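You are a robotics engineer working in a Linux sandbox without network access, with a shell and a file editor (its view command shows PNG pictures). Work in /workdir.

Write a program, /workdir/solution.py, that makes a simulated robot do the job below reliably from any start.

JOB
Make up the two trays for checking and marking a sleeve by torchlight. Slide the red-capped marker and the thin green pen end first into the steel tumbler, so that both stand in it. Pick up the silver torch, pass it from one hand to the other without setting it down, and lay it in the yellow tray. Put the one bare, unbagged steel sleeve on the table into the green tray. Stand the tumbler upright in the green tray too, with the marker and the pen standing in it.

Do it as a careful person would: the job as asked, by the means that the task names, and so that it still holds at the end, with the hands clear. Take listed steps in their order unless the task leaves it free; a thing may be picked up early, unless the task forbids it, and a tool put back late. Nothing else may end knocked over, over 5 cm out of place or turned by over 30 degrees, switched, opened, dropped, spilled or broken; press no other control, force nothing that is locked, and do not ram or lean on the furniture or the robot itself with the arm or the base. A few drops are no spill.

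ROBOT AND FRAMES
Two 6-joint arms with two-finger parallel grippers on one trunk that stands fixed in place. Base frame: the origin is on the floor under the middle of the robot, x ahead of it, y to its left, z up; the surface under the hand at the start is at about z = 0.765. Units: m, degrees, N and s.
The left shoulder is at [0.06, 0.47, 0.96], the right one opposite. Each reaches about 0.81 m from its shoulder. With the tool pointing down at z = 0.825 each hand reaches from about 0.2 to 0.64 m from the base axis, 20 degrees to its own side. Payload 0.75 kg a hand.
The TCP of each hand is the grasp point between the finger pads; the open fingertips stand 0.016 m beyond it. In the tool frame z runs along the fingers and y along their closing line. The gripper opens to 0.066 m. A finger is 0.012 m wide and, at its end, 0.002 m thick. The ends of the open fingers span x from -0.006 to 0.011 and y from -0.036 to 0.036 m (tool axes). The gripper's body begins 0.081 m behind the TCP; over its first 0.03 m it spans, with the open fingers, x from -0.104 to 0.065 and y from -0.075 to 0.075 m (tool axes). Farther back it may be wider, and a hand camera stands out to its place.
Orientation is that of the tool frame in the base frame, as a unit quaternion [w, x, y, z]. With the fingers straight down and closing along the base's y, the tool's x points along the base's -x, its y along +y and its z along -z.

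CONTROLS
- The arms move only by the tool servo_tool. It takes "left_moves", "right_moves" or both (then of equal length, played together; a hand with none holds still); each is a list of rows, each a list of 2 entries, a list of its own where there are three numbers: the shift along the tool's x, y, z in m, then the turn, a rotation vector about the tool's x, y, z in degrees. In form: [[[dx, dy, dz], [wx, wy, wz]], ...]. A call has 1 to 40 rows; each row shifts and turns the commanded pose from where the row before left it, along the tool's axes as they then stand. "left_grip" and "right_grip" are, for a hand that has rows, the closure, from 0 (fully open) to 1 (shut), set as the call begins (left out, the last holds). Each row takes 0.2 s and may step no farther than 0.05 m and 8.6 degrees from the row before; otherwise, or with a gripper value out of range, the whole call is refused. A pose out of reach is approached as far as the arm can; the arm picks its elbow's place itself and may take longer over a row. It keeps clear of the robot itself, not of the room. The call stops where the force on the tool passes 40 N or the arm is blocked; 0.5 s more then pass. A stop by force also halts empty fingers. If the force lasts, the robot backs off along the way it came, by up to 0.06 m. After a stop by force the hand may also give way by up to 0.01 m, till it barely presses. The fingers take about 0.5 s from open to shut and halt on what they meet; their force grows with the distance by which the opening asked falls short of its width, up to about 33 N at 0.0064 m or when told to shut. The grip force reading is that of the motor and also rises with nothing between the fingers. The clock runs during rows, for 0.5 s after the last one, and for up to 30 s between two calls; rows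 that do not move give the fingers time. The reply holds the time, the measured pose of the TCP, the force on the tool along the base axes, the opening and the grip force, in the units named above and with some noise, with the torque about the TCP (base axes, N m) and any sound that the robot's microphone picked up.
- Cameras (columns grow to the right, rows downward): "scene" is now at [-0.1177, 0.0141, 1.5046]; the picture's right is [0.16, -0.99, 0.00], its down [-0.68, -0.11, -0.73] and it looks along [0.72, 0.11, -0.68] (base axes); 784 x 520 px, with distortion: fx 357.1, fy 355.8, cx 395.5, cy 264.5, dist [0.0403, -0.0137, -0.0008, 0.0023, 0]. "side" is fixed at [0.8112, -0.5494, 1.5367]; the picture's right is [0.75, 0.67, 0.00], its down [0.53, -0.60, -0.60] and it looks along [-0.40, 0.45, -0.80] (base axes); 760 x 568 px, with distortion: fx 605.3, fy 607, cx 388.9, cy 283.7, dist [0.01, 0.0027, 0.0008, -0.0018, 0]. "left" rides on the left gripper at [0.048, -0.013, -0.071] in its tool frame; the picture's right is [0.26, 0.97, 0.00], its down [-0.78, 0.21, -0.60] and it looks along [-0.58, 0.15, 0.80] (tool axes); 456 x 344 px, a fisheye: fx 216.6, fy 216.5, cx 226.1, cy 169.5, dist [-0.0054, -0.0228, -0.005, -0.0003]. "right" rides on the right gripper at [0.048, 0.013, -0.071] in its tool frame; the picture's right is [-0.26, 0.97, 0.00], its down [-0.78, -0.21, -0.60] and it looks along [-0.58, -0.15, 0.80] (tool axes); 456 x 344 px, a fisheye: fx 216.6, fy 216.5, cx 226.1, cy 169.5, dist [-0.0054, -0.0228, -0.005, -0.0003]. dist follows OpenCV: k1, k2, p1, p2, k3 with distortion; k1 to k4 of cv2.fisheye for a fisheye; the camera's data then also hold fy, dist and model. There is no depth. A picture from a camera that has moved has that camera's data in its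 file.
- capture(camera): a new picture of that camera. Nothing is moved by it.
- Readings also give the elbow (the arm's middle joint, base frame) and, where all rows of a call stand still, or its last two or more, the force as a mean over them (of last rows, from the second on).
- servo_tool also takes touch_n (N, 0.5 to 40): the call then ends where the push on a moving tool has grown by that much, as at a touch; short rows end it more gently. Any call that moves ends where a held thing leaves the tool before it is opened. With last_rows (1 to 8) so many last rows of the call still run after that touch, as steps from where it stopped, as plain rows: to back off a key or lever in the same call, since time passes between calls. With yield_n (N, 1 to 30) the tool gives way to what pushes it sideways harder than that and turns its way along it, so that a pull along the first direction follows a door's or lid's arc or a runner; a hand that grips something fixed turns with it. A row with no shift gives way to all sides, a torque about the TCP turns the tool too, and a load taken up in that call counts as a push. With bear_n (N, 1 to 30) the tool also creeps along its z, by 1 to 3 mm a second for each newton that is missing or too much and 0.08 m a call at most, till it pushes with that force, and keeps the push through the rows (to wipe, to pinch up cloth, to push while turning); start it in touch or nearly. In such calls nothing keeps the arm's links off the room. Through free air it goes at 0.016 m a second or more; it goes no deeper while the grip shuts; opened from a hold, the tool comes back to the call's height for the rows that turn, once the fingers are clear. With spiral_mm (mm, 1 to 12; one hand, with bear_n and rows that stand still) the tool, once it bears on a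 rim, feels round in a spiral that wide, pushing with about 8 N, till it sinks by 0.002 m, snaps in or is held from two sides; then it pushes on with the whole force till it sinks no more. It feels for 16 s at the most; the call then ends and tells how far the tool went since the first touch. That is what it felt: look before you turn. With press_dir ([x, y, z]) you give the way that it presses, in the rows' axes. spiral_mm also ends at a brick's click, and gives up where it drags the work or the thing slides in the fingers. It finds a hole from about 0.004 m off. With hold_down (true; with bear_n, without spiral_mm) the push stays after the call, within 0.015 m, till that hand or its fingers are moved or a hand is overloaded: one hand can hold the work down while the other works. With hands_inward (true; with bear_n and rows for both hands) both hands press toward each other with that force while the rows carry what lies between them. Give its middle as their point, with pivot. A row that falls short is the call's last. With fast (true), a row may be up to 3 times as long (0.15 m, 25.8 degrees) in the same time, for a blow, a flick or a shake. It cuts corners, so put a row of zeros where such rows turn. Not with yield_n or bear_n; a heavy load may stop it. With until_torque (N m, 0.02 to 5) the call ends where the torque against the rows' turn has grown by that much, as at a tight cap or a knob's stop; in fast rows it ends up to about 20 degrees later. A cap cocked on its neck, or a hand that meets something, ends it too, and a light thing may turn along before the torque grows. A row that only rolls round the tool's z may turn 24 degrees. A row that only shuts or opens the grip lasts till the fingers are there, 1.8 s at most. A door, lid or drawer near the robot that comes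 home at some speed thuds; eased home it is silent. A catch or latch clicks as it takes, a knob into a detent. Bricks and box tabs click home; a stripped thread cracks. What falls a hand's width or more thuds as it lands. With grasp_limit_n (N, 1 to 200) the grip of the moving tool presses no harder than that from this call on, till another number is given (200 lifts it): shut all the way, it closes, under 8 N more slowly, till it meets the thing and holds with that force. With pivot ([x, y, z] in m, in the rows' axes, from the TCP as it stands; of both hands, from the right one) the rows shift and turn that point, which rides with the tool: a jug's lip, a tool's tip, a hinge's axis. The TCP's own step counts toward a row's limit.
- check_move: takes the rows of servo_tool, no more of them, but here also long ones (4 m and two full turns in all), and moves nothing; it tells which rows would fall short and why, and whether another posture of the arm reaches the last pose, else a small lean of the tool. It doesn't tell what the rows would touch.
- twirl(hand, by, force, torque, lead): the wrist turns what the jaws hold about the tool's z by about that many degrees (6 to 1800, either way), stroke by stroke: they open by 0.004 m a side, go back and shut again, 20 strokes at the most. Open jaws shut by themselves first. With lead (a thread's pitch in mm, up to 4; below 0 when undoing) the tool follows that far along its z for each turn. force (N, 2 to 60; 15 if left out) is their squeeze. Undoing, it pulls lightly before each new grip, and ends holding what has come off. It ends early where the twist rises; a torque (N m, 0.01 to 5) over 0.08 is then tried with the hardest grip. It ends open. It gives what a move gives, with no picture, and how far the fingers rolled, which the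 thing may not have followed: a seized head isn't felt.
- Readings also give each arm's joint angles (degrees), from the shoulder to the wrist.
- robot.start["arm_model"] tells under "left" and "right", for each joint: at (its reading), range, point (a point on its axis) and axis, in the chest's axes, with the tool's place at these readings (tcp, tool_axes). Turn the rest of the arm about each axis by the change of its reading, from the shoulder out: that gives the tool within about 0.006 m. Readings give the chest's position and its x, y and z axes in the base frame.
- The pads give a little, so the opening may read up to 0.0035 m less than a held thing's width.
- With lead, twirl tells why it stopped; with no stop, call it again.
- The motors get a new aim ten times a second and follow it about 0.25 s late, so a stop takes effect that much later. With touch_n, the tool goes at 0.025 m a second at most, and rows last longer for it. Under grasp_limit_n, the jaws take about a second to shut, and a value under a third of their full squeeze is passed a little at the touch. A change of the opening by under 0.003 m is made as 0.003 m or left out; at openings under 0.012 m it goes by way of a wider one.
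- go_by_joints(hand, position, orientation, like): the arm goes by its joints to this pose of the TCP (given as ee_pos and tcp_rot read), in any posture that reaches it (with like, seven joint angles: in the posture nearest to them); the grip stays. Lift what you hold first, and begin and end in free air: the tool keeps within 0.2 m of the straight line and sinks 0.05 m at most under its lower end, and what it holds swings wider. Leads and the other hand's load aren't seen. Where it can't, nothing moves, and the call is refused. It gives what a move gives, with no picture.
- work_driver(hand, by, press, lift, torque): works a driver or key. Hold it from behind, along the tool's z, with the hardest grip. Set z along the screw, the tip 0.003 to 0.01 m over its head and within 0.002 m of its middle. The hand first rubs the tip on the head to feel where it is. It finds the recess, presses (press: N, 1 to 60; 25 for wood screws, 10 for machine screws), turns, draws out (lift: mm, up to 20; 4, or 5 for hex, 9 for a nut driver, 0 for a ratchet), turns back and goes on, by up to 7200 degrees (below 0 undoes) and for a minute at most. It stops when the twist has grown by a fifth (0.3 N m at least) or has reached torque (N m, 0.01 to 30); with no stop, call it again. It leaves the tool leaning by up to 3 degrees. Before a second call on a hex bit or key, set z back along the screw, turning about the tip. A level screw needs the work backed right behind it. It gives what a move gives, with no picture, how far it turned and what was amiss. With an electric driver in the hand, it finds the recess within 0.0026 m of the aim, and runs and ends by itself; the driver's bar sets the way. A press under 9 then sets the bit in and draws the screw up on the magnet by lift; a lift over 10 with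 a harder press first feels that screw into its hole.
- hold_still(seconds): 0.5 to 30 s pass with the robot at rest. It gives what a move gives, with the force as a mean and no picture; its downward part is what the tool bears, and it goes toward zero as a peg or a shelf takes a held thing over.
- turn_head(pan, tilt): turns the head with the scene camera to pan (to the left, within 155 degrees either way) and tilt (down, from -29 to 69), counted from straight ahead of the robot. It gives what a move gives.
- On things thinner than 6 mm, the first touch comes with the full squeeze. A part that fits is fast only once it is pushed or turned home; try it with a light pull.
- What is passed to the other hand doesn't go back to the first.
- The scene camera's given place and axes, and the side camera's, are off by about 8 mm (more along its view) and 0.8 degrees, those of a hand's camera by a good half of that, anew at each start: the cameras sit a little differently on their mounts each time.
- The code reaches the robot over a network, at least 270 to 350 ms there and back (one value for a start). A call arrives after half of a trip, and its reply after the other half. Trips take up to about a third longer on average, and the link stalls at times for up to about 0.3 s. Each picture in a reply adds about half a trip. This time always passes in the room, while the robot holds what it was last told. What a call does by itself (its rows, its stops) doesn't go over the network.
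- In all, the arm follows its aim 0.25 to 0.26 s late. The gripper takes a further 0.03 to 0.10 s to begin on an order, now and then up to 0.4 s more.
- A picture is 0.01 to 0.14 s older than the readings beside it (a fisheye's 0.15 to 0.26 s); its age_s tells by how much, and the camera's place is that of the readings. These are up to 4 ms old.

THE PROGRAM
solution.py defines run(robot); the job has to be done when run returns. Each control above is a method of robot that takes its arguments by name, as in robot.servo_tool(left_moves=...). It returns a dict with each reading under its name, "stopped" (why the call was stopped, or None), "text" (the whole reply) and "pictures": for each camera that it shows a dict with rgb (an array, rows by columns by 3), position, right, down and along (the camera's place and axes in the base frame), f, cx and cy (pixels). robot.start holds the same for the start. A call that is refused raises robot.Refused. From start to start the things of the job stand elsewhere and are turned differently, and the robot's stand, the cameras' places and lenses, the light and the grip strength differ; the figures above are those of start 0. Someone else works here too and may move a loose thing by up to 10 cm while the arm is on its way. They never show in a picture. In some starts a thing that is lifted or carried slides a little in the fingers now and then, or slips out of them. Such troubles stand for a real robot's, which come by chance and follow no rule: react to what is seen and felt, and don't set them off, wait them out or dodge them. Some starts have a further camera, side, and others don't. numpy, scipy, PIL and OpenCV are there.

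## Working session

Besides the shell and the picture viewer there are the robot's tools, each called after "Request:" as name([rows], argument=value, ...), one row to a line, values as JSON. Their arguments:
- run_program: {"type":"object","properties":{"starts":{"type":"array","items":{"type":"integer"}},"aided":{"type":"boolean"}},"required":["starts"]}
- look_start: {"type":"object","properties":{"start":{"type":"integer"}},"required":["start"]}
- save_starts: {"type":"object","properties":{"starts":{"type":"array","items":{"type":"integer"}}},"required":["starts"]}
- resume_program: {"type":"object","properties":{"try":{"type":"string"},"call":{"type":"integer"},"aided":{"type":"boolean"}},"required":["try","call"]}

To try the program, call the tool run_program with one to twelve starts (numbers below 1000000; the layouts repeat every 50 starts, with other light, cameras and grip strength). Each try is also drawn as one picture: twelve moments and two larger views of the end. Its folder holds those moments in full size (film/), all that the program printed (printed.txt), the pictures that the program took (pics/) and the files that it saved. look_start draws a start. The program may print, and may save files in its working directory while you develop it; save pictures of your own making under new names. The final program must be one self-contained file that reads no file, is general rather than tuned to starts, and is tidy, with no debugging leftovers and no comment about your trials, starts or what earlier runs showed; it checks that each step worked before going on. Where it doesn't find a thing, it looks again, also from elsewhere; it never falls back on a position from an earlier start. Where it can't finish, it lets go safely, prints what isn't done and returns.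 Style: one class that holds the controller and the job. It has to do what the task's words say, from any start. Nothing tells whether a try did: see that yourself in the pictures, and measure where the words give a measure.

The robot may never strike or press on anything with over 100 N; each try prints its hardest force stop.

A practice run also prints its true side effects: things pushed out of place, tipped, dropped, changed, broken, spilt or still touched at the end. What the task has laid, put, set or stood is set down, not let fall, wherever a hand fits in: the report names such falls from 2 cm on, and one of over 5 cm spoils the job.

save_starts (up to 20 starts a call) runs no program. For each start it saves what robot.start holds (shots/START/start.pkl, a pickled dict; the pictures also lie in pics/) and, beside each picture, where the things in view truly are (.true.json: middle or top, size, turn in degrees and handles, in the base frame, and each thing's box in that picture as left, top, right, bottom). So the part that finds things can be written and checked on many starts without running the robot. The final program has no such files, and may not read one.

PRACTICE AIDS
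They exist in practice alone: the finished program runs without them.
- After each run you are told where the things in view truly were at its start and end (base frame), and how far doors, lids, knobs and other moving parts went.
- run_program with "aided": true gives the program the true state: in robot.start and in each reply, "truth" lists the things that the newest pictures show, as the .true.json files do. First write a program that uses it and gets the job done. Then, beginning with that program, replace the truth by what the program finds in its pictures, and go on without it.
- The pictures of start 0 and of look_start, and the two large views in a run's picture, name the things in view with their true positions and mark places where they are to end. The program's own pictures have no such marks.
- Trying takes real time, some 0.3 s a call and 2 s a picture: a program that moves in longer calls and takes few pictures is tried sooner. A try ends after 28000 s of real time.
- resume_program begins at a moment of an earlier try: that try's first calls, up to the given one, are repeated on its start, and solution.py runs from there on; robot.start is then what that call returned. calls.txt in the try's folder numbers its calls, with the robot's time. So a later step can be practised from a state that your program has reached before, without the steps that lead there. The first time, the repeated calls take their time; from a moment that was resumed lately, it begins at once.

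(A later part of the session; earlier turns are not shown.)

```bash
cd /workdir; cat src/e_job.py | sed -n 1,520p
```

```text
# --------------------------------------------------------------------- job

GOALS = {"marker": "tumbler", "pen": "tumbler", "torch": "yellow tray", "sleeve": "green tray", "tumbler": "green tray"}
MIDDLE, ANYWHERE, OTHER_HAND = "middle of the table", "nearest free place", "other hand"
STEPS_A_THING = 20
PARKED = {hand: pose(SHOULDER[hand] + (0.22, 0, 0.10), DOWN) for hand in HANDS}
HEAD_VIEWS = ((0, 48), (-25, 52), (25, 52))
WORK_X, WORK_Y, STORE_X = (0.285, 0.76), (-0.8, 0.8), 0.67
PLATFORM_X, PLATFORM_Z = 0.18, 0.84
# Standard deviations of twists: the error of the head's camera; that of a hand at its usual place,
# which comes from offsets of the joints; the rest of it, which wanders with the posture.
HEAD_ERROR = np.r_[0.008, 0.008, 0.008, [1.0 * DEG] * 3]
HAND_ERROR = np.r_[0.0022, 0.0022, 0.0022, [2.8 * DEG] * 3]
HAND_DRIFT = np.r_[0.003, 0.003, 0.003, [0.7 * DEG] * 3]
MOUNT_ERROR = np.r_[0.0045, 0.0035, 0.0045, [0.4 * DEG] * 3]
MODEL_ERROR = np.r_[0.001, 0.001, 0.001, [1.2 * DEG] * 3]


class Setback(Exception):
    """A move or a step did not work; it may on another go."""


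class Job:
    """The controller of both arms, what it knows of the table, and the steps of the job."""

    def __init__(self, robot):
        self.robot, self.reading = robot, robot.start
        self.lag = {hand: (LAG_RISING + LAG_FALLING) / 2 for hand in HANDS}
        self.mount, self.last_posture = {}, {hand: self.posture(hand) for hand in HANDS}
        # The filter's state: the head's error twist, each arm's joint offsets and error twist,
        # and each thing's x, y and yaw.
        doubts = {"scene": np.diag(HEAD_ERROR), **dict.fromkeys(SHAPES, np.eye(3))}
        for hand in HANDS:
            usual = sway(hand, joints(hand, pose(SHOULDER[hand] + (0.43, 0, -0.01), DOWN)))
            doubts[hand] = block_diag(np.linalg.solve(usual, np.diag(HAND_ERROR)), np.diag(HAND_DRIFT))
        ends = np.cumsum([len(doubt) for doubt in doubts.values()])
        self.part = {name: np.arange(end - len(doubts[name]), end) for name, end in zip(doubts, ends)}
        self.state = np.zeros(ends[-1])
        self.cov = block_diag(*(doubt @ doubt.T for doubt in doubts.values()))
        self.resting = set()    # things whose place on the table or in a tray is known
        self.held = {}          # thing: its hand, its pose in the tool's frame, the opening that frees it, its goals
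        self.standing = {}      # pen: its pose in the tumbler's frame
        self.evidence = {name: np.zeros(len(STANCES[name])) for name in PENS}
        self.blocked = {name: [] for name in GOALS}    # places on a thing where the fingers met something else
        self.missed = {name: [] for name in SHAPES}    # places where a close look did not find a thing
        self.relayed, self.checked = set(), set()      # things set down half way; things seen at their goal
        self.regrasped = set()                         # things let go again because they sat badly in the fingers
        self.blind = set()                             # hands whose camera is washed out
        self.tipped, self.torch_taker = False, None

    # ------------------------------------------------------- what is where

    def read_pose(self, hand):
        w, *xyz = self.reading[f"{hand}_tcp_rot"]
        return pose(self.reading[f"{hand}_ee_pos"], Rotation.from_quat([*xyz, w]).as_matrix())

    def posture(self, hand):
        return joints(hand, self.read_pose(hand))

    def reached(self, hand, angles):
        """Where the tool truly is when the joints read these angles, as far as the errors are known."""
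        offsets, twist = self.state[self.part[hand]].reshape(2, 6)
        return twisted(forward(hand, angles + offsets), twist)

    def angles(self, hand, poses):
        """The readings of the joints at which the tool truly has these poses."""
        offsets, twist = self.state[self.part[hand]].reshape(2, 6)
        return joints(hand, twisted(poses, -twist)) - offsets

    def tool(self, hand):
        return self.reached(hand, self.posture(hand))

    def opening(self, hand):
        return self.reading[f"{hand}_grip_width"]

    def load(self, hand):
        return next((name for name, hold in self.held.items() if hold.hand == hand), None)

    def is_tipped(self, name):
        return name == "tumbler" and self.tipped

    def form(self, name):
        return TIPPED_TUMBLER if self.is_tipped(name) else SHAPES[name]

    def known(self):
        placed = {*self.resting, *self.held}
        return [name for name in SHAPES if name in placed or name in self.standing and "tumbler" in placed]

    def tray_under(self, point):
        return next((tray for tray in TRAYS if tray in self.resting
                     and (abs(carry(inverse(self.pose_of(tray)), point[None])[0, :2]) < TRAY_FOOT).all()), None)

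    def pose_of(self, name):
        if name in self.held:
            return self.tool(self.held[name].hand) @ self.held[name].pose
        if name in self.standing:
            return self.pose_of("tumbler") @ self.standing[name]
        x, y, yaw = self.state[self.part[name]]
        raised = name not in TRAYS and self.tray_under(vec(x, y, TABLE)) is not None
        return resting(self.form(name), x, y, yaw, TABLE + TRAY_FLOOR * raised)

    def skin(self, name):
        """Points on a thing and on all that stands in it, in its own frame."""
        contents = [carry(at, SHAPES[pen].skin) for pen, at in self.standing.items() if name == "tumbler"]
        return np.vstack([SHAPES[name].skin, *contents])

    def note_resting(self, name, at, doubt):
        """Start a thing's place afresh, within doubt metres of that pose."""
        if name == "tumbler":
            self.tipped = bool(at[2, 2] < 0.5)
            self.standing = {} if self.tipped else self.standing
        part, heading = self.part[name], at[:2, 2 if self.form(name).period == 360 else 0]
        self.state[part] = *at[:2, 3], np.arctan2(heading[1], heading[0])
        self.cov[part], self.cov[:, part] = 0, 0
        self.cov[part, part] = np.array([doubt, doubt, 10 * doubt]) ** 2
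        self.resting.add(name)

    def note_dropped(self, hand):
        """What the hand held has slipped out: it is expected under where it was."""
        name = self.load(hand)
        if name:
            self.note_resting(name, self.pose_of(name), 0.005)
            del self.held[name]
            self.stir()

    def note_missed(self, name):
        """A close look has not found a thing at its place."""
        if name in self.resting:
            self.missed[name].append(self.pose_of(name)[:3, 3])
            self.resting.remove(name)

    def is_in(self, name, goal):
        """Whether all of a thing that is lower than the rim of that tray or tumbler is inside it."""
        skin = carry(inverse(self.pose_of(goal)) @ self.pose_of(name), SHAPES[name].skin)
        low = skin[skin[:, 2] < SHAPES[goal].walls[-1, 0] - 0.01, :2]
        return bool(np.all(abs(low) < np.add(TRAY_RIM, 0.003) if goal in TRAYS else np.hypot(*low.T) < 0.042))

    def is_done(self, name):
        goal = GOALS[name]
        if name in PENS:
            return name in self.standing
        if self.is_tipped(name) or not ({name, goal} <= self.resting and self.is_in(name, goal)):
            return False
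        if name == "sleeve":
            leaves_room = abs((inverse(self.pose_of(goal)) @ self.pose_of(name))[0, 3]) > 0.02
            return leaves_room or self.is_done("tumbler")
        return name != "torch" or self.torch_taker is not None

    # ------------------------------------------------------------- looking

    def calibrate(self, hand):
        """Find how the hand's camera sits on its mount from where it sees the open fingers."""
        view = analyse(self.robot.start["pictures"][hand])
        view.pose = inverse(self.read_pose(hand)) @ view.pose
        if np.percentile(view.lens["rgb"].min(2)[view.free > 0], 45) > 250:
            self.blind.add(hand)
        fingers = fit(view, OPEN_FINGERS, np.eye(4), np.diag(MOUNT_ERROR))
        self.mount[hand] = inverse(fingers.pose) @ view.pose if fingers.score > 0.6 else view.pose

    def drift(self, hand):
        """Forget as much of a hand's error twist as its arm has moved."""
        posture, part = self.posture(hand), self.part[hand][6:]
        kept = np.exp(-0.005 - np.linalg.norm((posture - self.last_posture[hand]) * (1, 1, 1, 0.5, 0.5, 0.3)) / 3)
        self.state[part] *= kept
        self.cov[part] *= kept
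        self.cov[:, part] *= kept
        self.cov[part, part] += (1 - kept ** 2) * HAND_DRIFT ** 2
        self.last_posture[hand] = posture

    def aim(self, view):
        """Give the view its camera's pose, as far as the errors are known."""
        if view.camera in HANDS:
            view.pose = self.tool(view.camera) @ self.mount[view.camera]
        else:
            view.pose = twisted(camera_pose(view.lens), self.state[self.part["scene"]])

    def link(self, view, carrier, point):
        """The twist of a point that rides with the head or a hand, for each change of the filter's state."""
        link, part = np.zeros((6, len(self.state))), self.part[carrier]
        link[:, part[-6:]] = np.eye(6)
        if carrier in HANDS:
            link[:, part[:6]] = sway(carrier, self.posture(carrier) + self.state[part[:6]])
        origin = self.tool(carrier) if carrier in HANDS else view.pose
        link[:3] += np.cross(link[3:].T, point - origin[:3, 3]).T
        return link

    def uncover(self, view, name, searching=False):
        """Mark the part of the view in which neither hands nor nearer things hide this thing.
        A search leaves out all other things but the trays; that for the green pen, the green tray too."""
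        def away(thing):
            return np.linalg.norm(carry(self.pose_of(thing), SHAPES[thing].skin).mean(0) - view.pose[:3, 3])

        placed = {*self.resting, *self.held}
        view.free = view.clear.copy()
        for thing in placed - {name, *TRAYS}:
            if searching or away(thing) < away(name) + 0.1 * (name in TRAYS):
                hide(view, carry(self.pose_of(thing), self.skin(thing) if thing in self.held else SHAPES[thing].skin))
        if searching and name in self.standing:
            hide(view, carry(self.pose_of("tumbler"), np.vstack([0.06 * circle(12) + z * UP for z in (0.1, 0.145)])))
        if name == "pen" and name not in self.held and "green tray" in placed:
            hide(view, carry(self.pose_of("green tray"), SHAPES["green tray"].skin))

    def take_view(self, camera):
        view = analyse(self.robot.capture(camera=camera)["pictures"][camera])
        view.camera = camera
        for hand in HANDS:
            self.drift(hand)
        self.aim(view)
        for hand in HANDS:
            for side, sections in itertools.product((-1, 1), (np.s_[:32], np.s_[28:])):
                hide(view, carry(self.tool(hand), finger_points(side, self.opening(hand))[sections]))
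            if hand != camera:
                hide(view, carry(self.tool(hand), HAND_BODY))
        view.clear = view.free
        return view

    def sight(self, view, name, leeway=1.0, least=0.5):
        """Fit a thing near its known place, at rest or in the other hand, and let the filter learn from it."""
        at, form, hold = self.pose_of(name), self.form(name), self.held.get(name)
        link = -self.link(view, view.camera, at[:3, 3])
        if hold:
            link += self.link(view, hold.hand, at[:3, 3])
        else:
            link[[0, 1, 5], self.part[name]] = 1
        depth = 0.012 * (at[:3, 3] - view.pose[:3, 3])
        doubt = link @ self.cov @ link.T + np.diag(((2.5 if hold else 1) * MODEL_ERROR) ** 2)
        doubt[:3, :3] += np.outer(depth, depth)
        found = fit(view, form, at, leeway * np.linalg.cholesky(doubt).T, 0.25 if hold else least)
        if found.score < form.sure or found.strain > 4.5:
            return False
        gain = self.cov @ link.T @ np.linalg.inv(np.eye(6) + found.info @ doubt)
        self.state += gain @ found.pull
        self.cov -= gain @ found.info @ link @ self.cov
        self.cov = (self.cov + self.cov.T) / 2
        self.aim(view)
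        return True

    def best_fit(self, view, name, form):
        """The best sure fit of a shape on the table, as far as the view shows it well, or only around the
        thing's known place; or None. The steel things beyond STORE_X are stock."""
        like_stock = name == "sleeve" or name == "tumbler" and name not in self.resting
        step, farthest = 0.008 + 0.004 * (name in TRAYS), STORE_X if like_stock else WORK_X[1]
        x, y = grid(np.arange(WORK_X[0], farthest, step), np.arange(*WORK_Y, step))
        points = vec(x, y, TABLE + 0.012)
        near = np.linalg.norm(points - view.pose[:3, 3], axis=1) < (0.42 if view.camera in HANDS else 1.3)
        if name in self.resting:
            near &= np.linalg.norm((points - self.pose_of(name)[:3, 3])[:, :2], axis=1) < 0.13
        near &= promising(view, form, points)
        yaws = np.arange(0, form.period, 12) * DEG if form.period else self.state[self.part[name][2:]]
        place, yaw = grid(np.flatnonzero(near), yaws)
        least = 0.85 if name == "tumbler" else 0.65
        fits = search(view, form, resting(form, x[place], y[place], yaw), step, least) if near.any() else []
        for found, missed in itertools.product(fits, self.missed[name]):
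            found.score -= 0.08 * (np.linalg.norm(found.pose[:3, 3] - missed) < 0.035)
        fits = [found for found in fits
                if found.share > least - 0.1 and found.score > form.sure and found.pose[0, 3] > WORK_X[0]]
        return max(fits, key=lambda found: found.score, default=None)

    def discover(self, view, name):
        """Search the view for a thing. A tumbler that does not stand near its known place may lie there."""
        self.uncover(view, name, searching=True)
        found = self.best_fit(view, name, SHAPES[name] if name == "tumbler" and self.standing else SHAPES[name].sought)
        if not found and name == "tumbler" and name in self.resting and (self.tipped or view.camera not in HANDS):
            found = self.best_fit(view, name, TIPPED_TUMBLER.sought)
        if not found:
            return False
        self.standing.pop(name, None)
        self.note_resting(name, found.pose, 0.02)
        return self.sight(view, name, 0.1)

    def fit_held(self, view, name, seat, play, least):
        """Fit a held thing near that seat in the tool's frame, with that play about the tool's origin."""
        tool = self.tool(self.held[name].hand)
        spread = np.kron(np.eye(2), tool[:3, :3].T) * np.reshape(play, (6, 1))
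        spread[:, :3] += np.cross(spread[:, 3:], tool[:3, :3] @ seat[:3, 3])
        found = fit(view, self.form(name), tool @ seat, spread, least)
        return Record(seat=inverse(tool) @ found.pose, score=found.score * (found.strain < 4.5), strain=found.strain)

    def sight_held(self, view, name):
        """Fit a thing in the fingers. It may have slid or swung there; if by much, that has to show clearly.
        A round wall that is gripped aslant tends to turn into line with the fingers."""
        hold, least = self.held[name], max(0.9 * self.share(view, name), 0.25)
        settled, slipped = (self.fit_held(view, name, hold.seat, play, least) for play in hold.grasps.play)
        slant = np.arctan2(hold.seat[0, 2], -hold.seat[2, 2]) * (hold.grasps.play is WALL_PLAY)
        for swing in np.linspace(0, slant, 1 + round(abs(slant) / (6 * DEG)))[1:]:
            turned = self.fit_held(view, name, pose(0 * UP, about_y(swing)) @ hold.seat, WALL_PLAY[0], least)
            turned.score -= 0.02 + 0.17 * abs(swing)
            settled = max(settled, turned, key=lambda found: found.score)
        sure = SHAPES[name].sure if name in PENS else 0.3
        slipped.score -= 0.08 + (0.05 if settled.score > sure else 0.015) * slipped.strain ** 2
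        found = max(settled, slipped, key=lambda found: found.score)
        hold.seen = found.score > sure
        if hold.seen:
            hold.pose = found.seat
        return hold.seen

    def has_swung(self, name):
        """Look with the head whether a rod has swung about the pads, too far for the camera of its hand."""
        hold, view = self.held[name], self.take_view("scene")
        seats = pose(0 * UP, about_y(np.arange(10) * 36 * DEG)) @ hold.seat
        fits = [self.fit_held(view, name, seat, SWING_PLAY, 0.7) for seat in seats]
        found = max(fits, key=lambda found: found.score)
        swung = found.score > max(fits[0].score + 0.05, SHAPES[name].sought.sure)
        if swung:
            hold.pose = found.seat
        return swung

    def sight_standing(self, view, name):
        """Weigh the stances of a pen in the tumbler, by what shows above the rim and through the mouth.
        Gives whether the pen shows there."""
        tumbler = self.pose_of("tumbler")
        points, places, votes = stripe_votes(view, name, tumbler @ STANCES[name])
        points, eye = carry(inverse(tumbler), points), carry(inverse(tumbler), view.pose[None, :3, 3])[0]
        part = (TUMBLER_HEIGHT - points[..., 2:]) / np.maximum(eye[2] - points[..., 2:], 1e-3)
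        shown = (part[..., 0] < 0) | (np.linalg.norm((points + part * (eye - points))[..., :2], axis=-1) < 0.033)
        view.free = view.clear.copy()
        if name == "pen" and "marker" in self.standing:
            hide(view, carry(self.pose_of("marker"), SHAPES["marker"].skin), 1)
        score = (votes * shown * sample(view.free, places)).sum(1)
        stands = score.max() > STANDS[name] * (0.6 if name in self.standing else 1)
        if stands or name in self.standing:
            self.evidence[name] = np.maximum(self.evidence[name] - self.evidence[name].max(), -2.5) + score
            upturned = STANCES[name][:, 2, 2] * self.standing.get(name, 0 * DOWN)[2, 2] < 0
            self.standing[name] = STANCES[name][(self.evidence[name] - 4 * upturned).argmax()]
        return stands

    def stir(self):
        """The pens in the tumbler may have been moved: earlier views count for little."""
        self.evidence = {name: 0.3 * evidence for name, evidence in self.evidence.items()}

    def look(self, camera, *wanted):
        """Take a picture and better the places of all that it shows. Gives the names of what is seen.
        A blind hand has to trust what the other cameras have seen, and its touch."""
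        if camera in self.blind:
            return {*wanted, *self.held} & {*self.known()}
        view, seen, missing = self.take_view(camera), set(), []
        for name, hold in self.held.items():
            self.uncover(view, name)
            if self.sight_held(view, name) if hold.hand == camera else name in wanted and self.sight(view, name):
                seen.add(name)
        for name in SHAPES:
            if name in self.resting:
                if name in wanted:
                    self.cov[self.part[name], self.part[name]] += np.array([0.003, 0.003, 0.03]) ** 2
                self.uncover(view, name)
                share = self.share(view, name)
                if share > 0.35 and self.sight(view, name):
                    seen.add(name)
                elif share > 0.8 or name in wanted:
                    missing.append(name)
            elif name in wanted and name not in (*self.held, *PENS):
                missing.append(name)
        seen.update([name for name in missing if self.discover(view, name)])
        for name in PENS:
            if name not in (*self.resting, *self.held):
                stands = "tumbler" in seen and not self.tipped and self.sight_standing(view, name)
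                if name in wanted and self.discover(view, name) or stands:
                    seen.add(name)
        return seen

    def share(self, view, name):
        at = self.pose_of(name)
        if view.camera in HANDS and np.linalg.norm(at[:3, 3] - view.pose[:3, 3]) > 0.42:
            return 0
        return agreement(view, self.form(name), at[None])[1][0]

    def last_look(self, name, goal):
        """See once more how a thing sits in the fingers. Gives whether its goal is in place or out of sight."""
        if self.held[name].hand in self.blind:
            return True
        view = self.take_view(self.held[name].hand)
        self.uncover(view, name)
        if not self.sight_held(view, name):
            raise Setback(f"the {name} is not seen in the fingers")
        self.uncover(view, goal)
        return self.share(view, goal) < 0.25 or self.sight(view, goal, least=0.25)

    def inspect(self, hand, name, near, *also):
        """Look at a thing from a pose that differs from near no more than a good view needs, and
        from a second one if it or the things also wanted do not show. Gives the names of what is seen."""
        lens, load, steps = self.robot.start["pictures"][hand], self.load(hand), np.arange(-3, 4) * 0.04
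        pitches = (-20, -10, 0, 10, 20) if load == "tumbler" else (-20, 0, 20, 40)
        x, y, z, pitch = grid(steps, steps, steps[1:-1], DEG * np.array(pitches))
        poses = shifted(near, vec(x, y, z)) @ pose(0 * UP, about_y(pitch))
        blank = Record(lens=lens, pose=self.mount[hand], free=lens_mask(lens))
        for side in (-1, 1):
            hide(blank, finger_points(side, self.opening(hand)), 8)
        if load:
            hide(blank, carry(self.held[load].pose, self.skin(load)), 8)
        eyes, at = poses @ self.mount[hand], self.pose_of(name)
        points, bearings = carry(inverse(eyes) @ at, self.skin(name)), unit((eyes - at)[:, :2, 3])
        hidden = 1 - sample(blank.free, pixels(lens, points)).mean(1)
        far = np.maximum(np.linalg.norm(points.mean(1), axis=1) - 0.27, 0)
        arm = joint_cost(self.angles(hand, poses))
        costs = 8 * np.sqrt(x * x + y * y + z * z) + 1.2 * abs(pitch) + 10 * far
        costs += 0.3 * arm + IMPOSSIBLE * (arm > IMPOSSIBLE)
        if load and name in TRAYS:
            costs += 2 * hidden + 10 * np.maximum(hidden - 0.4, 0) + 15 * np.maximum(z, 0)
        else:
            costs += 6 * hidden
        seen = set()
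        for _ in range(2):
            best, _ = cheapest(costs, lambda some: self.passing_cost(hand, poses[some]), 40)
            if best is None or {name, *also} <= seen:
                break
            self.travel(hand, poses[best])
            seen |= self.look(hand, name, *also)
            costs += 4 * (np.linalg.norm((poses - poses[best])[:, :3, 3], axis=1) < 0.09)
            costs += 2 * (bearings @ bearings[best] > 0.85)
        return seen

    def overlook(self, name):
        """Look down on the place of a thing with the nearer hand that sees. Gives the names of what is seen."""
        place = self.pose_of(name)[:3, 3]
        hand = min(HANDS, key=lambda hand: (hand in self.blind, np.linalg.norm(place - SHOULDER[hand])))
        x, y, _ = place - SHOULDER[hand]
        axes = about_z(np.arctan2(y, x))
        self.park(other(hand))
        near = pose(SHOULDER[hand] + axes @ (min(np.hypot(x, y) - 0.06, 0.46), 0, 0), axes @ DOWN)
        return self.inspect(hand, "tumbler" if name in self.standing else name, near, name)

    def look_round(self, names, pan, tilt):
        """Look with the head, past the parked hands. Gives the names of what is seen."""
        for hand in HANDS:
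            self.park(hand)
        if np.abs(np.subtract(self.reading["head pan, tilt"], (pan, tilt))).max() > 1:
            self.reading = self.robot.turn_head(pan=pan, tilt=tilt)
            self.cov[self.part["scene"], self.part["scene"]] += (HEAD_ERROR / 2) ** 2
        return self.look("scene", *names)

    def locate(self, *names):
        """See where these things are: with the head; with a hand where they were; then all over
        the table with the head and the hands. Gives the set of those that are not found.
        While the tumbler lies tipped, pens are not sought: they may be in it."""
        lost = set(names) - self.look_round(names, *HEAD_VIEWS[0])
        lost -= {*PENS} if self.tipped else set()
        for name in self.known():
            if name in lost:
                lost -= self.overlook(name)
        self.resting -= lost
        for pan, tilt in HEAD_VIEWS:
            if lost:
                lost -= self.look_round(lost, pan, tilt)
        for hand, swing in itertools.product(HANDS, (55, 25, -5)):
            if lost and hand not in self.blind:
                self.park(other(hand))
                axes = about_z(swing * DEG * (1 if hand == "right" else -1))
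                self.travel(hand, pose(SHOULDER[hand] + axes @ (0.38, 0, 0.05), axes @ DOWN))
                lost -= self.look(hand, *lost)
        return lost

    # -------------------------------------------------------------- moving

    def room(self, hand, points, skip):
        """The least distance from each set of points to the other hand and to the things not skipped."""
        room = np.full(points.shape[:-1], 0.05)
        low, high = points.reshape(-1, 3).min(0) - 0.16, points.reshape(-1, 3).max(0) + 0.16
        for name in self.known():
            at = self.pose_of(name)
            if name not in skip and not (name in self.standing and "tumbler" in skip) \
                    and (low < at[:3, 3]).all() and (at[:3, 3] < high).all():
                room = np.minimum(room, distance(name, at, points) + 0.004 * (name in self.standing))
        partner = self.tool(other(hand))
        if (low - 0.1 < partner[:3, 3]).all() and (partner[:3, 3] < high + 0.1).all():
            tree = cKDTree(carry(partner, hand_points(self.opening(other(hand)))))
            room = np.minimum(room, tree.query(points, distance_upper_bound=0.06)[0] - 0.005)
        return room.min(-1)

    def hand_room(self, hand, poses, gap, skip=()):
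        """The room around the hand at these poses; its fingertips may touch the table."""
        local = hand_points(gap)
        points = carry(poses, local)
        height = points[..., 2] - TABLE + np.maximum(0.013 - 0.6 * (TIP_Z - local[..., 2]), 0)
        platform = np.maximum(points[..., 0] - PLATFORM_X, points[..., 2] - PLATFORM_Z)
        room = np.minimum(self.room(hand, points, skip), np.minimum(height, platform).min(-1))
        for pen in self.standing if "tumbler" in {*self.known()} - {*skip} else ():
            room = np.minimum(room, body_distance(carry(inverse(poses) @ self.pose_of(pen), PEN_AXIS)).min(-1) - 0.004)
        return room

    def passing_cost(self, hand, poses):
        """The cost of bringing the hand, as it is and with its load, through these poses.
        Wherever pens might lean out of the tumbler, or the torch might swing, is better kept clear too."""
        name, points = self.load(hand), carry(poses, hand_points(self.opening(hand)))
        room = self.hand_room(hand, poses, self.opening(hand), [name])
        if name:
            load = carry(poses @ self.held[name].pose, self.skin(name))
            room = np.minimum.reduce([room, self.room(hand, load, [name]), load[..., 2].min(-1) - TABLE])
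            points = np.concatenate([points, load], -2)
        cost = pinch_cost(room, 0.03)
        if name == "torch":
            cost = cost + 0.25 * pinch_cost(self.room(hand, carry(poses, TORCH_SWING), [name]), 0.02)
        if self.standing and "tumbler" in self.resting:
            x, y, z = np.moveaxis(points - self.pose_of("tumbler")[:3, 3], -1, 0)
            cost = cost + 2 * np.clip(1 - np.maximum(np.hypot(x, y) - 0.052, z - 0.14).min(-1) / 0.015, 0, 1)
        return cost

    def reach_cost(self, hand, stations, load=None):
        """The cost for the arm of passing each row of tool poses in turn. The sleeve is heavy for a stretched arm."""
        angles = self.angles(hand, stations)
        burden = (load == "sleeve") * np.clip((64 - angles[..., 2] / DEG) / 3, 0, 4) ** 2
        return (joint_cost(angles) + burden).max(-1) + 2 * (np.diff(angles, axis=-2)[..., 3:] ** 2).sum((-1, -2))

    def command(self, hand, aims, gap=None):
        """Send the rows that lead the commanded pose through these joint angles."""
        rows = np.stack(row_steps(forward(hand, aims)), 1).round(6).tolist()
        grip = {} if gap is None else {f"{hand}_grip": float(np.clip(1 - gap / WIDEST, 0, 1))}
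        for first in range(0, len(rows), 40):
            try:
                self.reading = self.robot.servo_tool(**{f"{hand}_moves": rows[first:first + 40]}, **grip)
            except self.robot.Refused as refusal:
                raise Setback(f"a move of the {hand} hand was refused: {refusal}") from refusal
            if self.reading["stopped"]:
                self.lag[hand] = (LAG_RISING + LAG_FALLING) / 2
                if "left the tool" in self.reading["stopped"]:
                    self.note_dropped(hand)
                raise Setback(f"the {hand} hand was {self.reading['stopped']}")

    def set_grip(self, hand, gap):
```

```bash
cd /workdir; cat src/e_job.py | sed -n 520,1040p
```

```text
    def set_grip(self, hand, gap):
        self.command(hand, np.tile(self.posture(hand), (2, 1)), gap)

    def follow(self, hand, via, pace, gap=None):
        """Move through these joint angles, easing in and out, by pace metres a row at most.
        Each joint's command leads it by its lag. Gives the last command."""
        path = between(np.vstack([self.posture(hand), via]), np.linspace(0, 1, 300))
        aims = [path[0] - self.lag[hand]]
        for angles, step in zip(path[1:], np.diff(path, axis=0)):
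            settled = np.where(step > 0, LAG_RISING, LAG_FALLING)
            self.lag[hand] = settled + (self.lag[hand] - settled) * np.exp(-abs(step) / (0.06 * DEG))
            aims.append(angles - self.lag[hand])
        shifts, turns = row_steps(forward(hand, np.array(aims)))
        rows = np.maximum(np.linalg.norm(shifts, axis=1) / pace, np.linalg.norm(turns, axis=1) / 7.5)
        marks = np.r_[0, np.cumsum(rows)]
        eased = marks[-1] * (1 - np.cos(np.linspace(0, np.pi, int(marks[-1] * np.pi / 2) + 3))) / 2
        self.command(hand, between(np.array(aims), eased, marks), gap)
        return aims[-1]

    def slide(self, hand, goal, pace=0.015, gap=None):
        """Move the tool to a pose along a straight line."""
        start = self.tool(hand)
        twist = np.r_[goal[:3, 3] - start[:3, 3], turn_of(goal[:3, :3] @ start[:3, :3].T)]
        via = self.angles(hand, twisted(start, np.linspace(0, 1, 11)[:, None] * twist))
        if np.abs(np.diff(via, axis=0)).max() > 25 * DEG:
            raise Setback(f"the {hand} wrist cannot follow the line")
        return self.follow(hand, via[1:], pace, gap)

    def press(self, hand, goal, way, beyond, pace):
        """Slide to a pose and that far beyond it along the way, then take the push off again.
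        Gives how far short of the pose the tool has stayed."""
        aimed = self.slide(hand, shifted(goal, beyond * way), pace)
        short = (goal - self.tool(hand))[:3, 3] @ way
        if short > -beyond:
            self.command(hand, np.linspace(aimed, self.posture(hand) - self.lag[hand], 4))
        return short

    def travel(self, hand, goal, gap=None):
        """Move the tool to a pose through free air, rising no higher than it takes to keep clear."""
        ends = np.stack([self.tool(hand), goal])
        upward = UP + 0.3 * unit((SHOULDER[hand] - ends[:, :3, 3]) * (1, 1, 0))
        routes = []
        for top in (0, 0.86, 0.89, 0.92, 0.95, 0.98, 1.02, 1.06):
            raised = shifted(ends, np.maximum(top - ends[:, 2, 3], 0)[:, None] * upward)
            via = self.angles(hand, np.stack([ends[0], *raised, ends[1]]))
            path = between(via, np.r_[np.linspace(0, 1, 6), np.linspace(1, 2, 30), np.linspace(2, 3, 6)] / 3)
            poses = self.reached(hand, path)
            steps = np.linalg.norm(np.diff(poses[:, :3, 3], axis=0), axis=1) + 0.03 * abs(np.diff(path, axis=0)).max(1)
            cost = steps @ (1 + 4 * self.passing_cost(hand, poses[1:])) + 0.03 * joint_cost(via).sum()
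            routes.append((cost, top, via))
        self.follow(hand, min(routes)[2][1:], 0.03 if self.load(hand) else 0.04, gap)

    def park(self, hand):
        if not self.is_parked(hand):
            self.travel(hand, PARKED[hand])
        if not self.load(hand) and self.opening(hand) < WIDEST - 0.004:
            self.set_grip(hand, WIDEST)

    def is_parked(self, hand):
        return alike(self.tool(hand), PARKED[hand], 0.05, 30 * DEG)

    def draw_in(self, hand):
        """Park from the start, before the table is known: in towards the shoulder first, then round."""
        start, parked = self.posture(hand), joints(hand, PARKED[hand])
        self.follow(hand, [np.r_[start[0], parked[1:5], start[5]], parked], 0.04, WIDEST)

    # ------------------------------------------------------------ planning

    def targets_in_tumbler(self, name):
        """Poses in which a pen may be let go in the tumbler. It goes in where there is most room;
        the first leans outwards enough to sink against the rim, and so leaves room for the second."""
        tumbler = self.pose_of("tumbler")
        entries = np.vstack([0 * UP, *(radius * circle(16) for radius in (0.007, 0.014, 0.020))])
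        ways = 0.4 * entries + 0.15 * UP
        paths = carry(tumbler, 0.75 * entries[:, None] + np.linspace(0.33, 1, 12)[:, None] * ways[:, None])
        rooms = [distance(thing, self.pose_of(thing), paths).min(1) for thing in ("tumbler", *self.standing)]
        best = np.min(rooms, 0).argmax()
        leans = (4, 9, 13, 17) if self.standing else (9, 12, 16)
        towards, lean, end = grid(np.arange(24) * 15 * DEG, DEG * np.array(leans), (-1, 1))
        foot, rise = 0.75 * entries[best], tumbler[:3, :3] @ ways[best]
        cost = (0.3 if self.standing else 1.2) * (1 - np.cos(towards + self.state[self.part["tumbler"][2]]))
        if not self.standing:
            foot = vec(np.cos(towards), np.sin(towards), 0) * (0.019 - 0.093 * np.tan(lean))[:, None]
            rise, cost = 0.115 * UP, cost + 10 * (lean - lean.min())
        return Record(poses=tumbler @ in_tumbler(name, foot, towards, lean, end), cost=cost, rise=rise)

    def targets_in_middle(self, name):
        """Poses on the free table that both hands reach. A tipped tumbler is stood up there; failing that,
        it is laid with its mouth towards the robot, from where it can be."""
        x, y, yaw, lying = grid(np.arange(0.38, 0.52, 0.025), np.arange(-6, 7) * 0.025, np.arange(12) * 30 * DEG,
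                                np.arange(1 + self.is_tipped(name)))
        poses = np.where(lying[:, None, None], resting(self.form(name), x, y, yaw), resting(SHAPES[name], x, y, yaw))
        points = carry(poses, SHAPES[name].skin)
        cost = 25 * (np.hypot(x - SHOULDER["left"][0], abs(y) + SHOULDER["left"][1]) - 0.56)
        for thing in self.resting - {name}:
            margin = 0.11 if thing == "tumbler" else 0.05
            cost += pinch_cost(distance(thing, self.pose_of(thing), points).min(1), margin)
        cost += IMPOSSIBLE * np.array([self.tray_under(at[:3, 3]) is not None for at in poses])
        best = np.argsort(cost + IMPOSSIBLE * lying * (np.cos(yaw) > -0.8))[:240]
        onward = self.onward_cost(name, poses[best]) if name in PENS and "tumbler" in self.resting else 8 * lying[best]
        return Record(poses=poses[best], cost=cost[best] + onward, rise=0.055 * UP)

    def targets(self, name, goal):
        """Poses in which a thing may be set down at a goal, their costs, and the way up from them."""
        form, rise = SHAPES[name], 0.055 * UP
        if goal == "tumbler":
            return self.targets_in_tumbler(name)
        if goal == MIDDLE:
            return self.targets_in_middle(name)
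        if name == "torch":
            aside, yaw, roll = grid((-0.02, -0.01, 0, 0.01, 0.02), (0, np.pi), np.arange(48) * 7.5 * DEG)
            poses = resting(form, 0, aside, yaw, TRAY_FLOOR) @ pose(0 * UP, about_z(roll))
            return Record(poses=self.pose_of(goal) @ poses, cost=15 * abs(aside), rise=rise)
        side, shift, yaw = grid((-1, 1), (0, 0.009) if name == "tumbler" else (0,), np.arange(24) * 15 * DEG)
        along, cost = side * (0.042 + shift), 150 * shift
        if name == "sleeve":
            far_end = carry(self.pose_of(goal), vec(-along, 0, 0))
            reach = np.min([np.linalg.norm((far_end - at)[:, :2], axis=1) for at in SHOULDER.values()], 0)
            cost = 20 * np.maximum(reach - 0.55, 0)
        return Record(poses=self.pose_of(goal) @ resting(form, along, 0, yaw, TRAY_FLOOR), cost=cost, rise=rise)

    def onward_cost(self, name, poses):
        """The least cost for an arm of taking a thing from each of these poses to its goal."""
        grasps, targets = GRASPS[name], self.targets(name, GOALS[name])
        ends = poses[:, None] @ grasps.poses
        stations = np.stack([backed(ends, 0.07), ends], 2)
        costs = [self.reach_cost(hand, stations) + self.put_costs(hand, name, targets, grasps.poses)[0].min(1)
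                 for hand in HANDS]
        return np.minimum(np.min(grasps.cost + costs, (0, 2)), 8)

    def put_costs(self, hand, name, targets, grips):
        """The arm's cost for each grip (rows) at each target (columns), and the tool's poses there."""
        tools = targets.poses @ grips[:, None]
        costs = np.full(tools.shape[:2], IMPOSSIBLE)
        rising = tools[..., 2, 2]
        upright = rising < (np.maximum(rising.min(1, keepdims=True) + 0.03, -0.7) if name == "torch" else 0)
        ends = tools[upright]
        stations = np.stack([shifted(ends, targets.rise), ends, backed(ends, 0.07)], 1)
        costs[upright] = self.reach_cost(hand, stations, name)
        return costs + targets.cost, tools

    def plan_put(self, hand, name, goal, grips, gaps, grip_costs):
        """The best way to set a thing down with one of these grips, or None."""
        targets = self.targets(name, goal)
        costs, tools = self.put_costs(hand, name, targets, grips)
        costs += grip_costs[:, None] + self.detour(hand, tools) * (self.load(hand) == name)

        def crowding(some):
            grip, target = np.unravel_index(some, costs.shape)
            ends, rises = tools[grip, target], np.outer((0, 0.2, 0.5, 1), targets.rise)
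            stations = np.stack([shifted(ends, rises[1]), ends, backed(ends, 0.02), backed(ends, 0.05)], 1)
            load = carry(shifted(targets.poses[target][:, None], rises), SHAPES[name].skin)
            cost = (pinch_cost(self.hand_room(hand, stations, gaps[grip][:, None], [name]).min(1), 0.012)
                    + pinch_cost(self.room(hand, load, [name]).min(1) + 0.002, 0.012))
            for pen in self.standing if goal == "tumbler" else ():
                axis = carry(inverse(stations[:, :2]) @ self.pose_of(pen), PEN_AXIS)
                cost += 3 * pinch_cost(fingers_distance(axis, 0.012).min((1, 2)) - 0.006, 0.022)
            return cost

        best, cost = cheapest(costs.ravel(), crowding)
        if best is None:
            return None
        grip, target = np.unravel_index(best, costs.shape)
        return Record(hand=hand, cost=cost, grip=grip, end=tools[grip, target], rise=targets.rise)

    def detour(self, hand, poses):
        """A small cost for being far from the arm's present posture, so that plans stay put."""
        return 0.25 * np.abs(self.angles(hand, poses) - self.posture(hand)).sum(-1)

    def plan_pick(self, hand, name, goal):
        """The best grasp of a thing from which the hand can also set it down at the goal, or None."""
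        at_rest = SHIFTING if goal == MIDDLE else GRASPS
        grasps = TAKE_OVER if name in self.held else RIGHTING if self.is_tipped(name) else at_rest[name]
        grips = grasps.poses
        if name in self.held:
            facing = inverse(self.held[name].pose)[:2, 2]
            grips = pose(0 * UP, about_z(np.arctan2(facing[1], facing[0]))) @ grips
        ends = self.pose_of(name) @ grips
        stations = np.stack([backed(ends, by) for by in (0.07, 0.05, 0.03, 0.012, 0)] + [shifted(ends, 0.05 * UP)], 1)
        costs = grasps.cost + self.reach_cost(hand, stations, name) + self.detour(hand, ends) + 3 * (hand in self.blind)
        for place in self.blocked[name]:
            costs += 3 * (np.linalg.norm(grips[:, :3, 3] - place, axis=1) < 0.025)
        for pen, at in self.standing.items() if name == "tumbler" else ():
            between_pads = carry(grips, FINGER_CORNERS * (1, 0, 1))
            costs += pinch_cost(np.maximum(distance(pen, at, between_pads).min(1), 0), 0.022)
        some = np.flatnonzero(costs < IMPOSSIBLE)
        if len(some):
            costs[some] += pinch_cost(self.hand_room(hand, stations[some, :-1], grasps.gap[some, None]).min(1), 0.012)
        some = np.argsort(costs)[:min(120, (costs < IMPOSSIBLE).sum())]
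        if not len(some):
            return None
        put = self.plan_put(hand, name, goal, grips[some], grasps.gap[some], costs[some]) \
            if goal != OTHER_HAND else Record(grip=0, cost=costs[some[0]])
        if put is None:
            return None
        best = some[put.grip]
        return Record(hand=hand, name=name, goal=goal, cost=put.cost, end=ends[best], grip=grips[best],
                      gap=grasps.gap[best], grasps=grasps)

    def plan_carry(self, name, goal, hands):
        """The best pick by any of these hands, or None."""
        plans = [self.plan_pick(hand, name, goal) for hand in hands]
        return min(filter(None, plans), key=lambda plan: plan.cost, default=None)

    def plan_step(self, name):
        """The next pick for a thing: straight to its goal, or, if that is awkward, first to where
        both hands reach it. For a pen that lies there already, the tumbler is brought nearer. None if there is none."""
        goal, hands, carriers = GOALS[name], HANDS, HANDS
        if name == "torch" and self.torch_taker:
            hands = carriers = [self.torch_taker]
        elif name == "torch":
            goal, hands = OTHER_HAND, ["left" if self.pose_of(name)[1, 3] > self.pose_of(goal)[1, 3] else "right"]
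        direct = None if self.is_tipped(name) else self.plan_carry(name, goal, hands)
        if direct and (direct.cost < AWKWARD or name in self.relayed):
            return direct
        if name in PENS and name in self.relayed and "tumbler" not in self.relayed:
            name = "tumbler"
        plan = self.plan_carry(name, MIDDLE, carriers)
        return direct if direct and (plan is None or plan.cost > direct.cost) else plan

    def plan_pass(self, giver):
        """The tool's pose in which the giver best offers the torch: low, level and in the clear."""
        taker, hold = other(giver), self.held["torch"]
        facing = inverse(hold.pose)[:2, 2]
        own_roll = pose(0 * UP, about_z(np.arctan2(facing[1], facing[0])))
        x, y, z, yaw, back, roll = grid((0.36, 0.40, 0.44, 0.48), np.arange(-3, 4) * 0.04, (0.84, 0.88, 0.92, 0.97),
                                        DEG * np.array([-25, 0, 25]), (0, np.pi), DEG * np.array([-65, -50, 50, 65]))
        poses = pose(vec(x, y, z), about_z(yaw + back) @ about_y(np.pi / 2) @ about_z(roll))
        offers = poses @ inverse(own_roll) @ inverse(hold.pose)
        costs = 12 * (z - 0.84) + self.reach_cost(giver, np.stack([offers, backed(offers, 0.07)], 1))
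        some = np.flatnonzero(costs < IMPOSSIBLE)
        takes = poses[some, None] @ TAKE_OVER.poses
        later = self.put_costs(taker, "torch", self.targets("torch", GOALS["torch"]), TAKE_OVER.poses)[0].min(1)
        taking = self.reach_cost(taker, np.stack([backed(takes, 0.07), takes], 2)) + TAKE_OVER.cost + later
        taking[takes[..., 2, 2] > -0.2] = IMPOSSIBLE
        takes = takes[np.arange(len(some)), taking.argmin(1)]

        def crowding(few):
            stations = np.stack([takes[few], backed(takes[few], 0.07)], 1)
            return (pinch_cost(self.hand_room(taker, stations, WIDEST, ["torch"]).min(1), 0.03)
                    + self.passing_cost(giver, offers[some[few]])
                    + pinch_cost(self.hand_room(giver, backed(offers[some[few]], 0.06), WIDEST, ["torch"]), 0.02))

        best, _ = cheapest(costs[some] + taking.min(1), crowding) if len(some) else (None, None)
        if best is None:
            raise Setback("there is no room to pass the torch")
        return offers[some[best]]

    # --------------------------------------------------------------- steps

    def approach(self, hand, name, goal):
        """Close in on a thing, planning anew after each look, till a close look leaves the grasp as planned.
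        Where the looks go on disagreeing about the best grasp, the last one counts."""
        plan = self.plan_pick(hand, name, goal)
        for stand_off in (0.15, 0.065, 0.065, 0.065)[name in self.held:]:
            if plan and name not in self.inspect(hand, name, backed(plan.end, stand_off)):
                self.note_missed(name)
                raise Setback(f"the {name} is not where it was")
            earlier, plan = plan, self.plan_pick(hand, name, goal)
            if plan is None:
                raise Setback(f"the {hand} hand finds no grasp of the {name}")
            if stand_off < 0.1 and alike(earlier.end, plan.end, 0.03, 25 * DEG):
                break
        return plan

    def grasp(self, hand, name, goal):
        """Close the fingers of an empty hand on a thing that is to go to the goal."""
        plan = self.approach(hand, name, goal)
        if not alike(self.tool(hand), backed(plan.end, 0.06), 0.025, 25 * DEG):
            self.set_grip(hand, plan.gap)
            self.travel(hand, backed(plan.end, 0.07))
        self.slide(hand, backed(plan.end, 0.035), 0.02, plan.gap)
        self.stir()
        if not alike(self.tool(hand), backed(plan.end, 0.035), 0.011, 10 * DEG) \
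                or self.press(hand, plan.end, plan.end[:3, 2], 0.003 * (name in PENS), 0.01) > 0.008:
            self.blocked[name].append(plan.grip[:3, 3])
            raise Setback(f"the {hand} hand met something before the {name}")
        self.set_grip(hand, 0)
        least, most = plan.grasps.widths
        if self.opening(hand) > most:
            self.blocked[name].append(plan.grip[:3, 3])
        if not least <= self.opening(hand) <= most:
            raise Setback(f"the {hand} hand closed to {self.opening(hand):.3f} m on the {name}")
        seat = inverse(plan.grip)
        self.held[name] = Record(hand=hand, grasps=plan.grasps, gap=plan.gap, seat=seat, pose=seat, seen=True,
                                 goal=goal, tries=0)
        self.resting.discard(name)
        self.checked.discard(name)

    def feels_load(self, hand):
        hold = self.held.get(self.load(hand))
        return hold and self.opening(hand) >= hold.grasps.widths[0] and self.reading[f"{hand}_grasp_force"] > 5

    def check_hold(self, name):
        """Feel and look whether a thing is still in the fingers, and how it sits there."""
        hand = self.held[name].hand
        if not self.feels_load(hand):
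            raise Setback(f"the {name} is no longer in the {hand} hand")
        self.look(hand)

    def lift(self, hand, height):
        """Raise the hand; a load makes the soft arm fall short at first."""
        goal = shifted(self.tool(hand), height * UP)
        for _ in range(3):
            if (goal - self.tool(hand))[2, 3] > 0.012:
                self.slide(hand, goal)

    def pick(self, plan):
        """Grasp a thing and lift it. If it does not sit in the fingers as planned, it is grasped afresh once."""
        hand, name = plan.hand, plan.name
        self.grasp(hand, name, plan.goal)
        hold = self.held[name]
        well_held = name in self.look(hand) and alike(hold.pose, hold.seat, 0.02, 20 * DEG)
        if not well_held and name not in self.regrasped:
            self.regrasped.add(name)
            self.note_dropped(hand)
            raise Setback(f"the {name} does not sit in the {hand} hand as planned")
        self.regrasped.discard(name)
        self.lift(hand, 0.05)
        self.check_hold(name)

    def pass_torch(self):
        giver = self.held["torch"].hand
        self.travel(giver, self.plan_pass(giver))
        self.check_hold("torch")
        self.grasp(other(giver), "torch", GOALS["torch"])
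        self.torch_taker = other(giver)
        self.set_grip(giver, WIDEST)
        self.slide(giver, backed(self.tool(giver), 0.07))
        self.park(giver)
        self.check_hold("torch")

    def way_down(self, name, goal):
        """Poses of the tool from above the goal to where it lets go of its load. The torch only just fits
        its tray: one end goes in first and up to the wall, then the other is lowered."""
        hold = self.held[name]
        plan = self.plan_put(hold.hand, name, goal, inverse(hold.pose)[None], np.array([hold.gap]), np.zeros(1))
        if plan is None:
            raise Setback(f"the {hold.hand} hand finds no way to set the {name} down")
        if goal != "yellow tray":
            return shifted(plan.end, np.array([plan.rise, plan.rise - 0.012 * unit(plan.rise), 0 * UP]))
        torch, ways = plan.end @ hold.pose, []
        for along in np.outer((-1, 1), unit(torch[:3, 2] * (1, 1, 0))):
            low_end = pose(torch[:3, 3] + 0.08 * along, np.eye(3))
            tilted = low_end @ pose(0 * UP, turn(14 * DEG * np.cross(UP, along))) @ inverse(low_end) @ plan.end
            shifts = np.outer((-0.012, -0.012, 0.013, 0.008), along) + np.outer((0.055, 0.013, 0.011, 0), UP)
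            ways.append(shifted(np.stack([tilted, tilted, tilted, plan.end]), shifts))
        return min(ways, key=lambda way: self.reach_cost(hold.hand, way)
                   + pinch_cost(self.hand_room(hold.hand, way, hold.gap, [name]).min(), 0.012))

    def way_aside(self, name):
        """Poses of the tool, fingers down, that set its load on the nearest free place, however it sits in them.
        They follow an arc about the lowest point of a rod, so that one that hangs is drawn out flat."""
        hold = self.held[name]
        skin = carry(hold.pose, self.skin(name))
        aside, _, depth = skin[skin[:, 2].argmax()]
        depths = TIP_Z + max(depth - TIP_Z, 0) * (np.cos(np.linspace(0, np.pi / 2, 5)) if name in RODS else np.ones(1))
        asides = np.sign(aside) * np.sqrt(aside ** 2 + depths[0] ** 2 - depths ** 2)
        arc = pose(-vec(np.r_[aside, asides], 0, np.r_[depths[0] + 0.05, depths]), np.eye(3))
        x, y, yaw = grid(np.arange(0.36, 0.62, 0.03), np.arange(-15, 16) * 0.03, np.arange(8) * 45 * DEG)
        ways = pose(vec(x, y, TABLE), about_z(yaw) @ DOWN)[:, None] @ arc

        def crowding(some):
            return (pinch_cost(self.hand_room(hold.hand, ways[some], hold.gap, [name]).min(1), 0.012)
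                    + pinch_cost(self.room(hold.hand, carry(ways[some], skin), [name]).min(1), 0.05))

        outlying = pinch_cost(ways[:, -1, 0, 3] - WORK_X[0] - 0.06, 0.06) + 60 * np.maximum(abs(y) - 0.24, 0)
        best, _ = cheapest(self.reach_cost(hold.hand, ways) + self.detour(hold.hand, ways[:, 0]) + outlying, crowding)
        if best is None:
            raise Setback(f"the {hold.hand} hand finds no free place for the {name}")
        return ways[best]

    def hover(self, name, goal):
        """Bring the held thing over a tray or the tumbler, looking on the way and once more from there.
        Gives the way down."""
        hold, way = self.held[name], self.way_down(name, goal)
        for looks_left in (2, 1, 0):
            expected = self.pose_of(goal)
            seen = self.inspect(hold.hand, goal, way[0], name)
            if not {name, goal} <= seen or self.is_tipped(goal):
                raise Setback(f"the {hold.hand} hand does not see the {name} and the {goal} as it expects")
            way, found, seat = self.way_down(name, goal), self.pose_of(goal), hold.pose
            if np.linalg.norm((found - expected)[:3, 3]) < 0.03 or not looks_left:
                self.travel(hold.hand, way[0])
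                if self.last_look(name, goal) and alike(seat, hold.pose, 0.012, 10 * DEG):
                    break
        return self.pose_of(goal) @ inverse(found) @ way @ seat @ inverse(hold.pose)

    def put(self, name, goal):
        """Set the held thing down at the goal; let go only when it is down and inside."""
        hold = self.held[name]
        if goal in SHAPES:
            way = self.hover(name, goal)
        else:
            way = self.way_aside(name) if goal == ANYWHERE else self.way_down(name, goal)
            self.travel(hold.hand, way[0])
        for station in way[1:-1]:
            self.slide(hold.hand, station, 0.012)
        short = self.press(hold.hand, way[-1], -UP, 0.003 * (name not in PENS), 0.012)
        if goal != ANYWHERE:
            if short > (0.03 if goal == "tumbler" and hold.tries > 1 else 0.015):
                raise Setback(f"the {name} met something on its way down")
            if name == "tumbler" and goal in TRAYS and name in self.look(hold.hand) \
                    and self.pose_of(name)[2, 2] < np.cos(12 * DEG):
                raise Setback("the tumbler has come down leaning")
            if not self.feels_load(hold.hand) or goal in SHAPES and not self.is_in(name, goal):
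                raise Setback(f"the {name} has not come down where it should")
        self.release(name, goal)

    def release(self, name, goal):
        at, hold = self.pose_of(name), self.held.pop(name)
        self.stir()
        if goal == "tumbler":
            self.standing[name] = inverse(self.pose_of(goal)) @ at
            self.evidence[name] *= 0
        else:
            self.note_resting(name, at, 0.005)
        if goal == MIDDLE:
            self.relayed.add(name)
        self.set_grip(hold.hand, hold.gap)
        self.slide(hold.hand, backed(self.tool(hold.hand), 0.07))

    def carry_on(self, name):
        """Bring a held thing to where it is to go; if that fails twice, or it hangs, set it back on the table."""
        hold = self.held[name]
        hold.tries += 1
        goal = hold.goal if hold.tries <= 2 else MIDDLE if hold.tries == 3 and hold.seen else ANYWHERE
        if hold.tries > 1:
            self.locate(*{goal} & {*SHAPES})
            if name in RODS and not hold.seen and self.has_swung(name):
                goal = ANYWHERE
        if goal == OTHER_HAND:
            self.pass_torch()
        elif goal in SHAPES and goal not in self.resting:
            raise Setback(f"the {goal} is not found")
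        else:
            self.put(name, goal)

    def advance(self, name):
        """Take the next step that brings a thing nearer to its goal, or see that it is there.
        Gives how many steps that counts for: a search in vain is not worth repeating often."""
        if self.tipped and GOALS[name] == "tumbler":
            name = "tumbler"
        if self.held:
            self.carry_on(*self.held)
        elif self.locate(name, GOALS[name]):
            return STEPS_A_THING // 2
        elif self.is_done(name):
            self.checked.add(name)
        elif self.tipped and GOALS[name] == "tumbler":
            return 1
        elif plan := self.plan_step(name):
            self.pick(plan)
        else:
            print(f"Setback: neither hand can take the {name}.")
            if name not in self.overlook(name):
                self.note_missed(name)
            return STEPS_A_THING // 4
        return 1

    def recover(self, hand):
        """After a setback: lift what the hand still holds, or else ease the fingers and draw back."""
        name = self.load(hand)
        if self.feels_load(hand):
            lowest = carry(self.pose_of(name), SHAPES[name].skin)[:, 2].min()
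            self.lift(hand, TABLE + (0.15 if name in RODS else 0.05) - lowest)
            return
        self.note_dropped(hand)
        if not self.is_parked(hand):
            self.set_grip(hand, self.opening(hand) + 0.02 * (self.reading[f"{hand}_grasp_force"] > 5))
            self.slide(hand, backed(self.tool(hand), 0.05))

    def attempt(self, step, *arguments):
        """Gives what the step gives, or None after a setback. From that, an empty hand draws back first."""
        try:
            return step(*arguments)
        except Setback as setback:
            print(f"Setback: {setback}.")
        for hand in sorted(HANDS, key=lambda hand: bool(self.load(hand))):
            with contextlib.suppress(Setback):
                self.recover(hand)
        return None

    def check_all(self):
        lost = self.locate(*SHAPES)
        self.checked = {name for name in GOALS if name not in lost and self.is_done(name)}

    def undone(self):
        return [name for name in GOALS if name not in self.checked or not self.is_done(name)]

    def work(self, steps):
        """Always work at the first thing that is not seen done and has steps left; end with empty hands."""
        while names := [name for name in self.undone() if steps[name] > 0]:
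            steps[names[0]] -= self.attempt(self.advance, names[0]) or 2
        for _ in range(STEPS_A_THING):
            if self.held:
                self.attempt(self.carry_on, *self.held)

    def run(self):
        for hand in HANDS:
            self.calibrate(hand)
        for hand in HANDS:
            self.attempt(self.draw_in, hand)
        self.attempt(self.check_all)
        steps = dict.fromkeys(GOALS, STEPS_A_THING)
        self.work(steps)
        self.attempt(self.check_all)
        self.work(steps)
        undone = self.undone()
        for hand in HANDS:
            self.attempt(self.park, hand)
        for name in undone:
            print(f"Not done: the {name} is not seen in the {GOALS[name]}.")
        if not undone:
            print("Done: both trays are made up.")


def run(robot):
    Job(robot).run()
```

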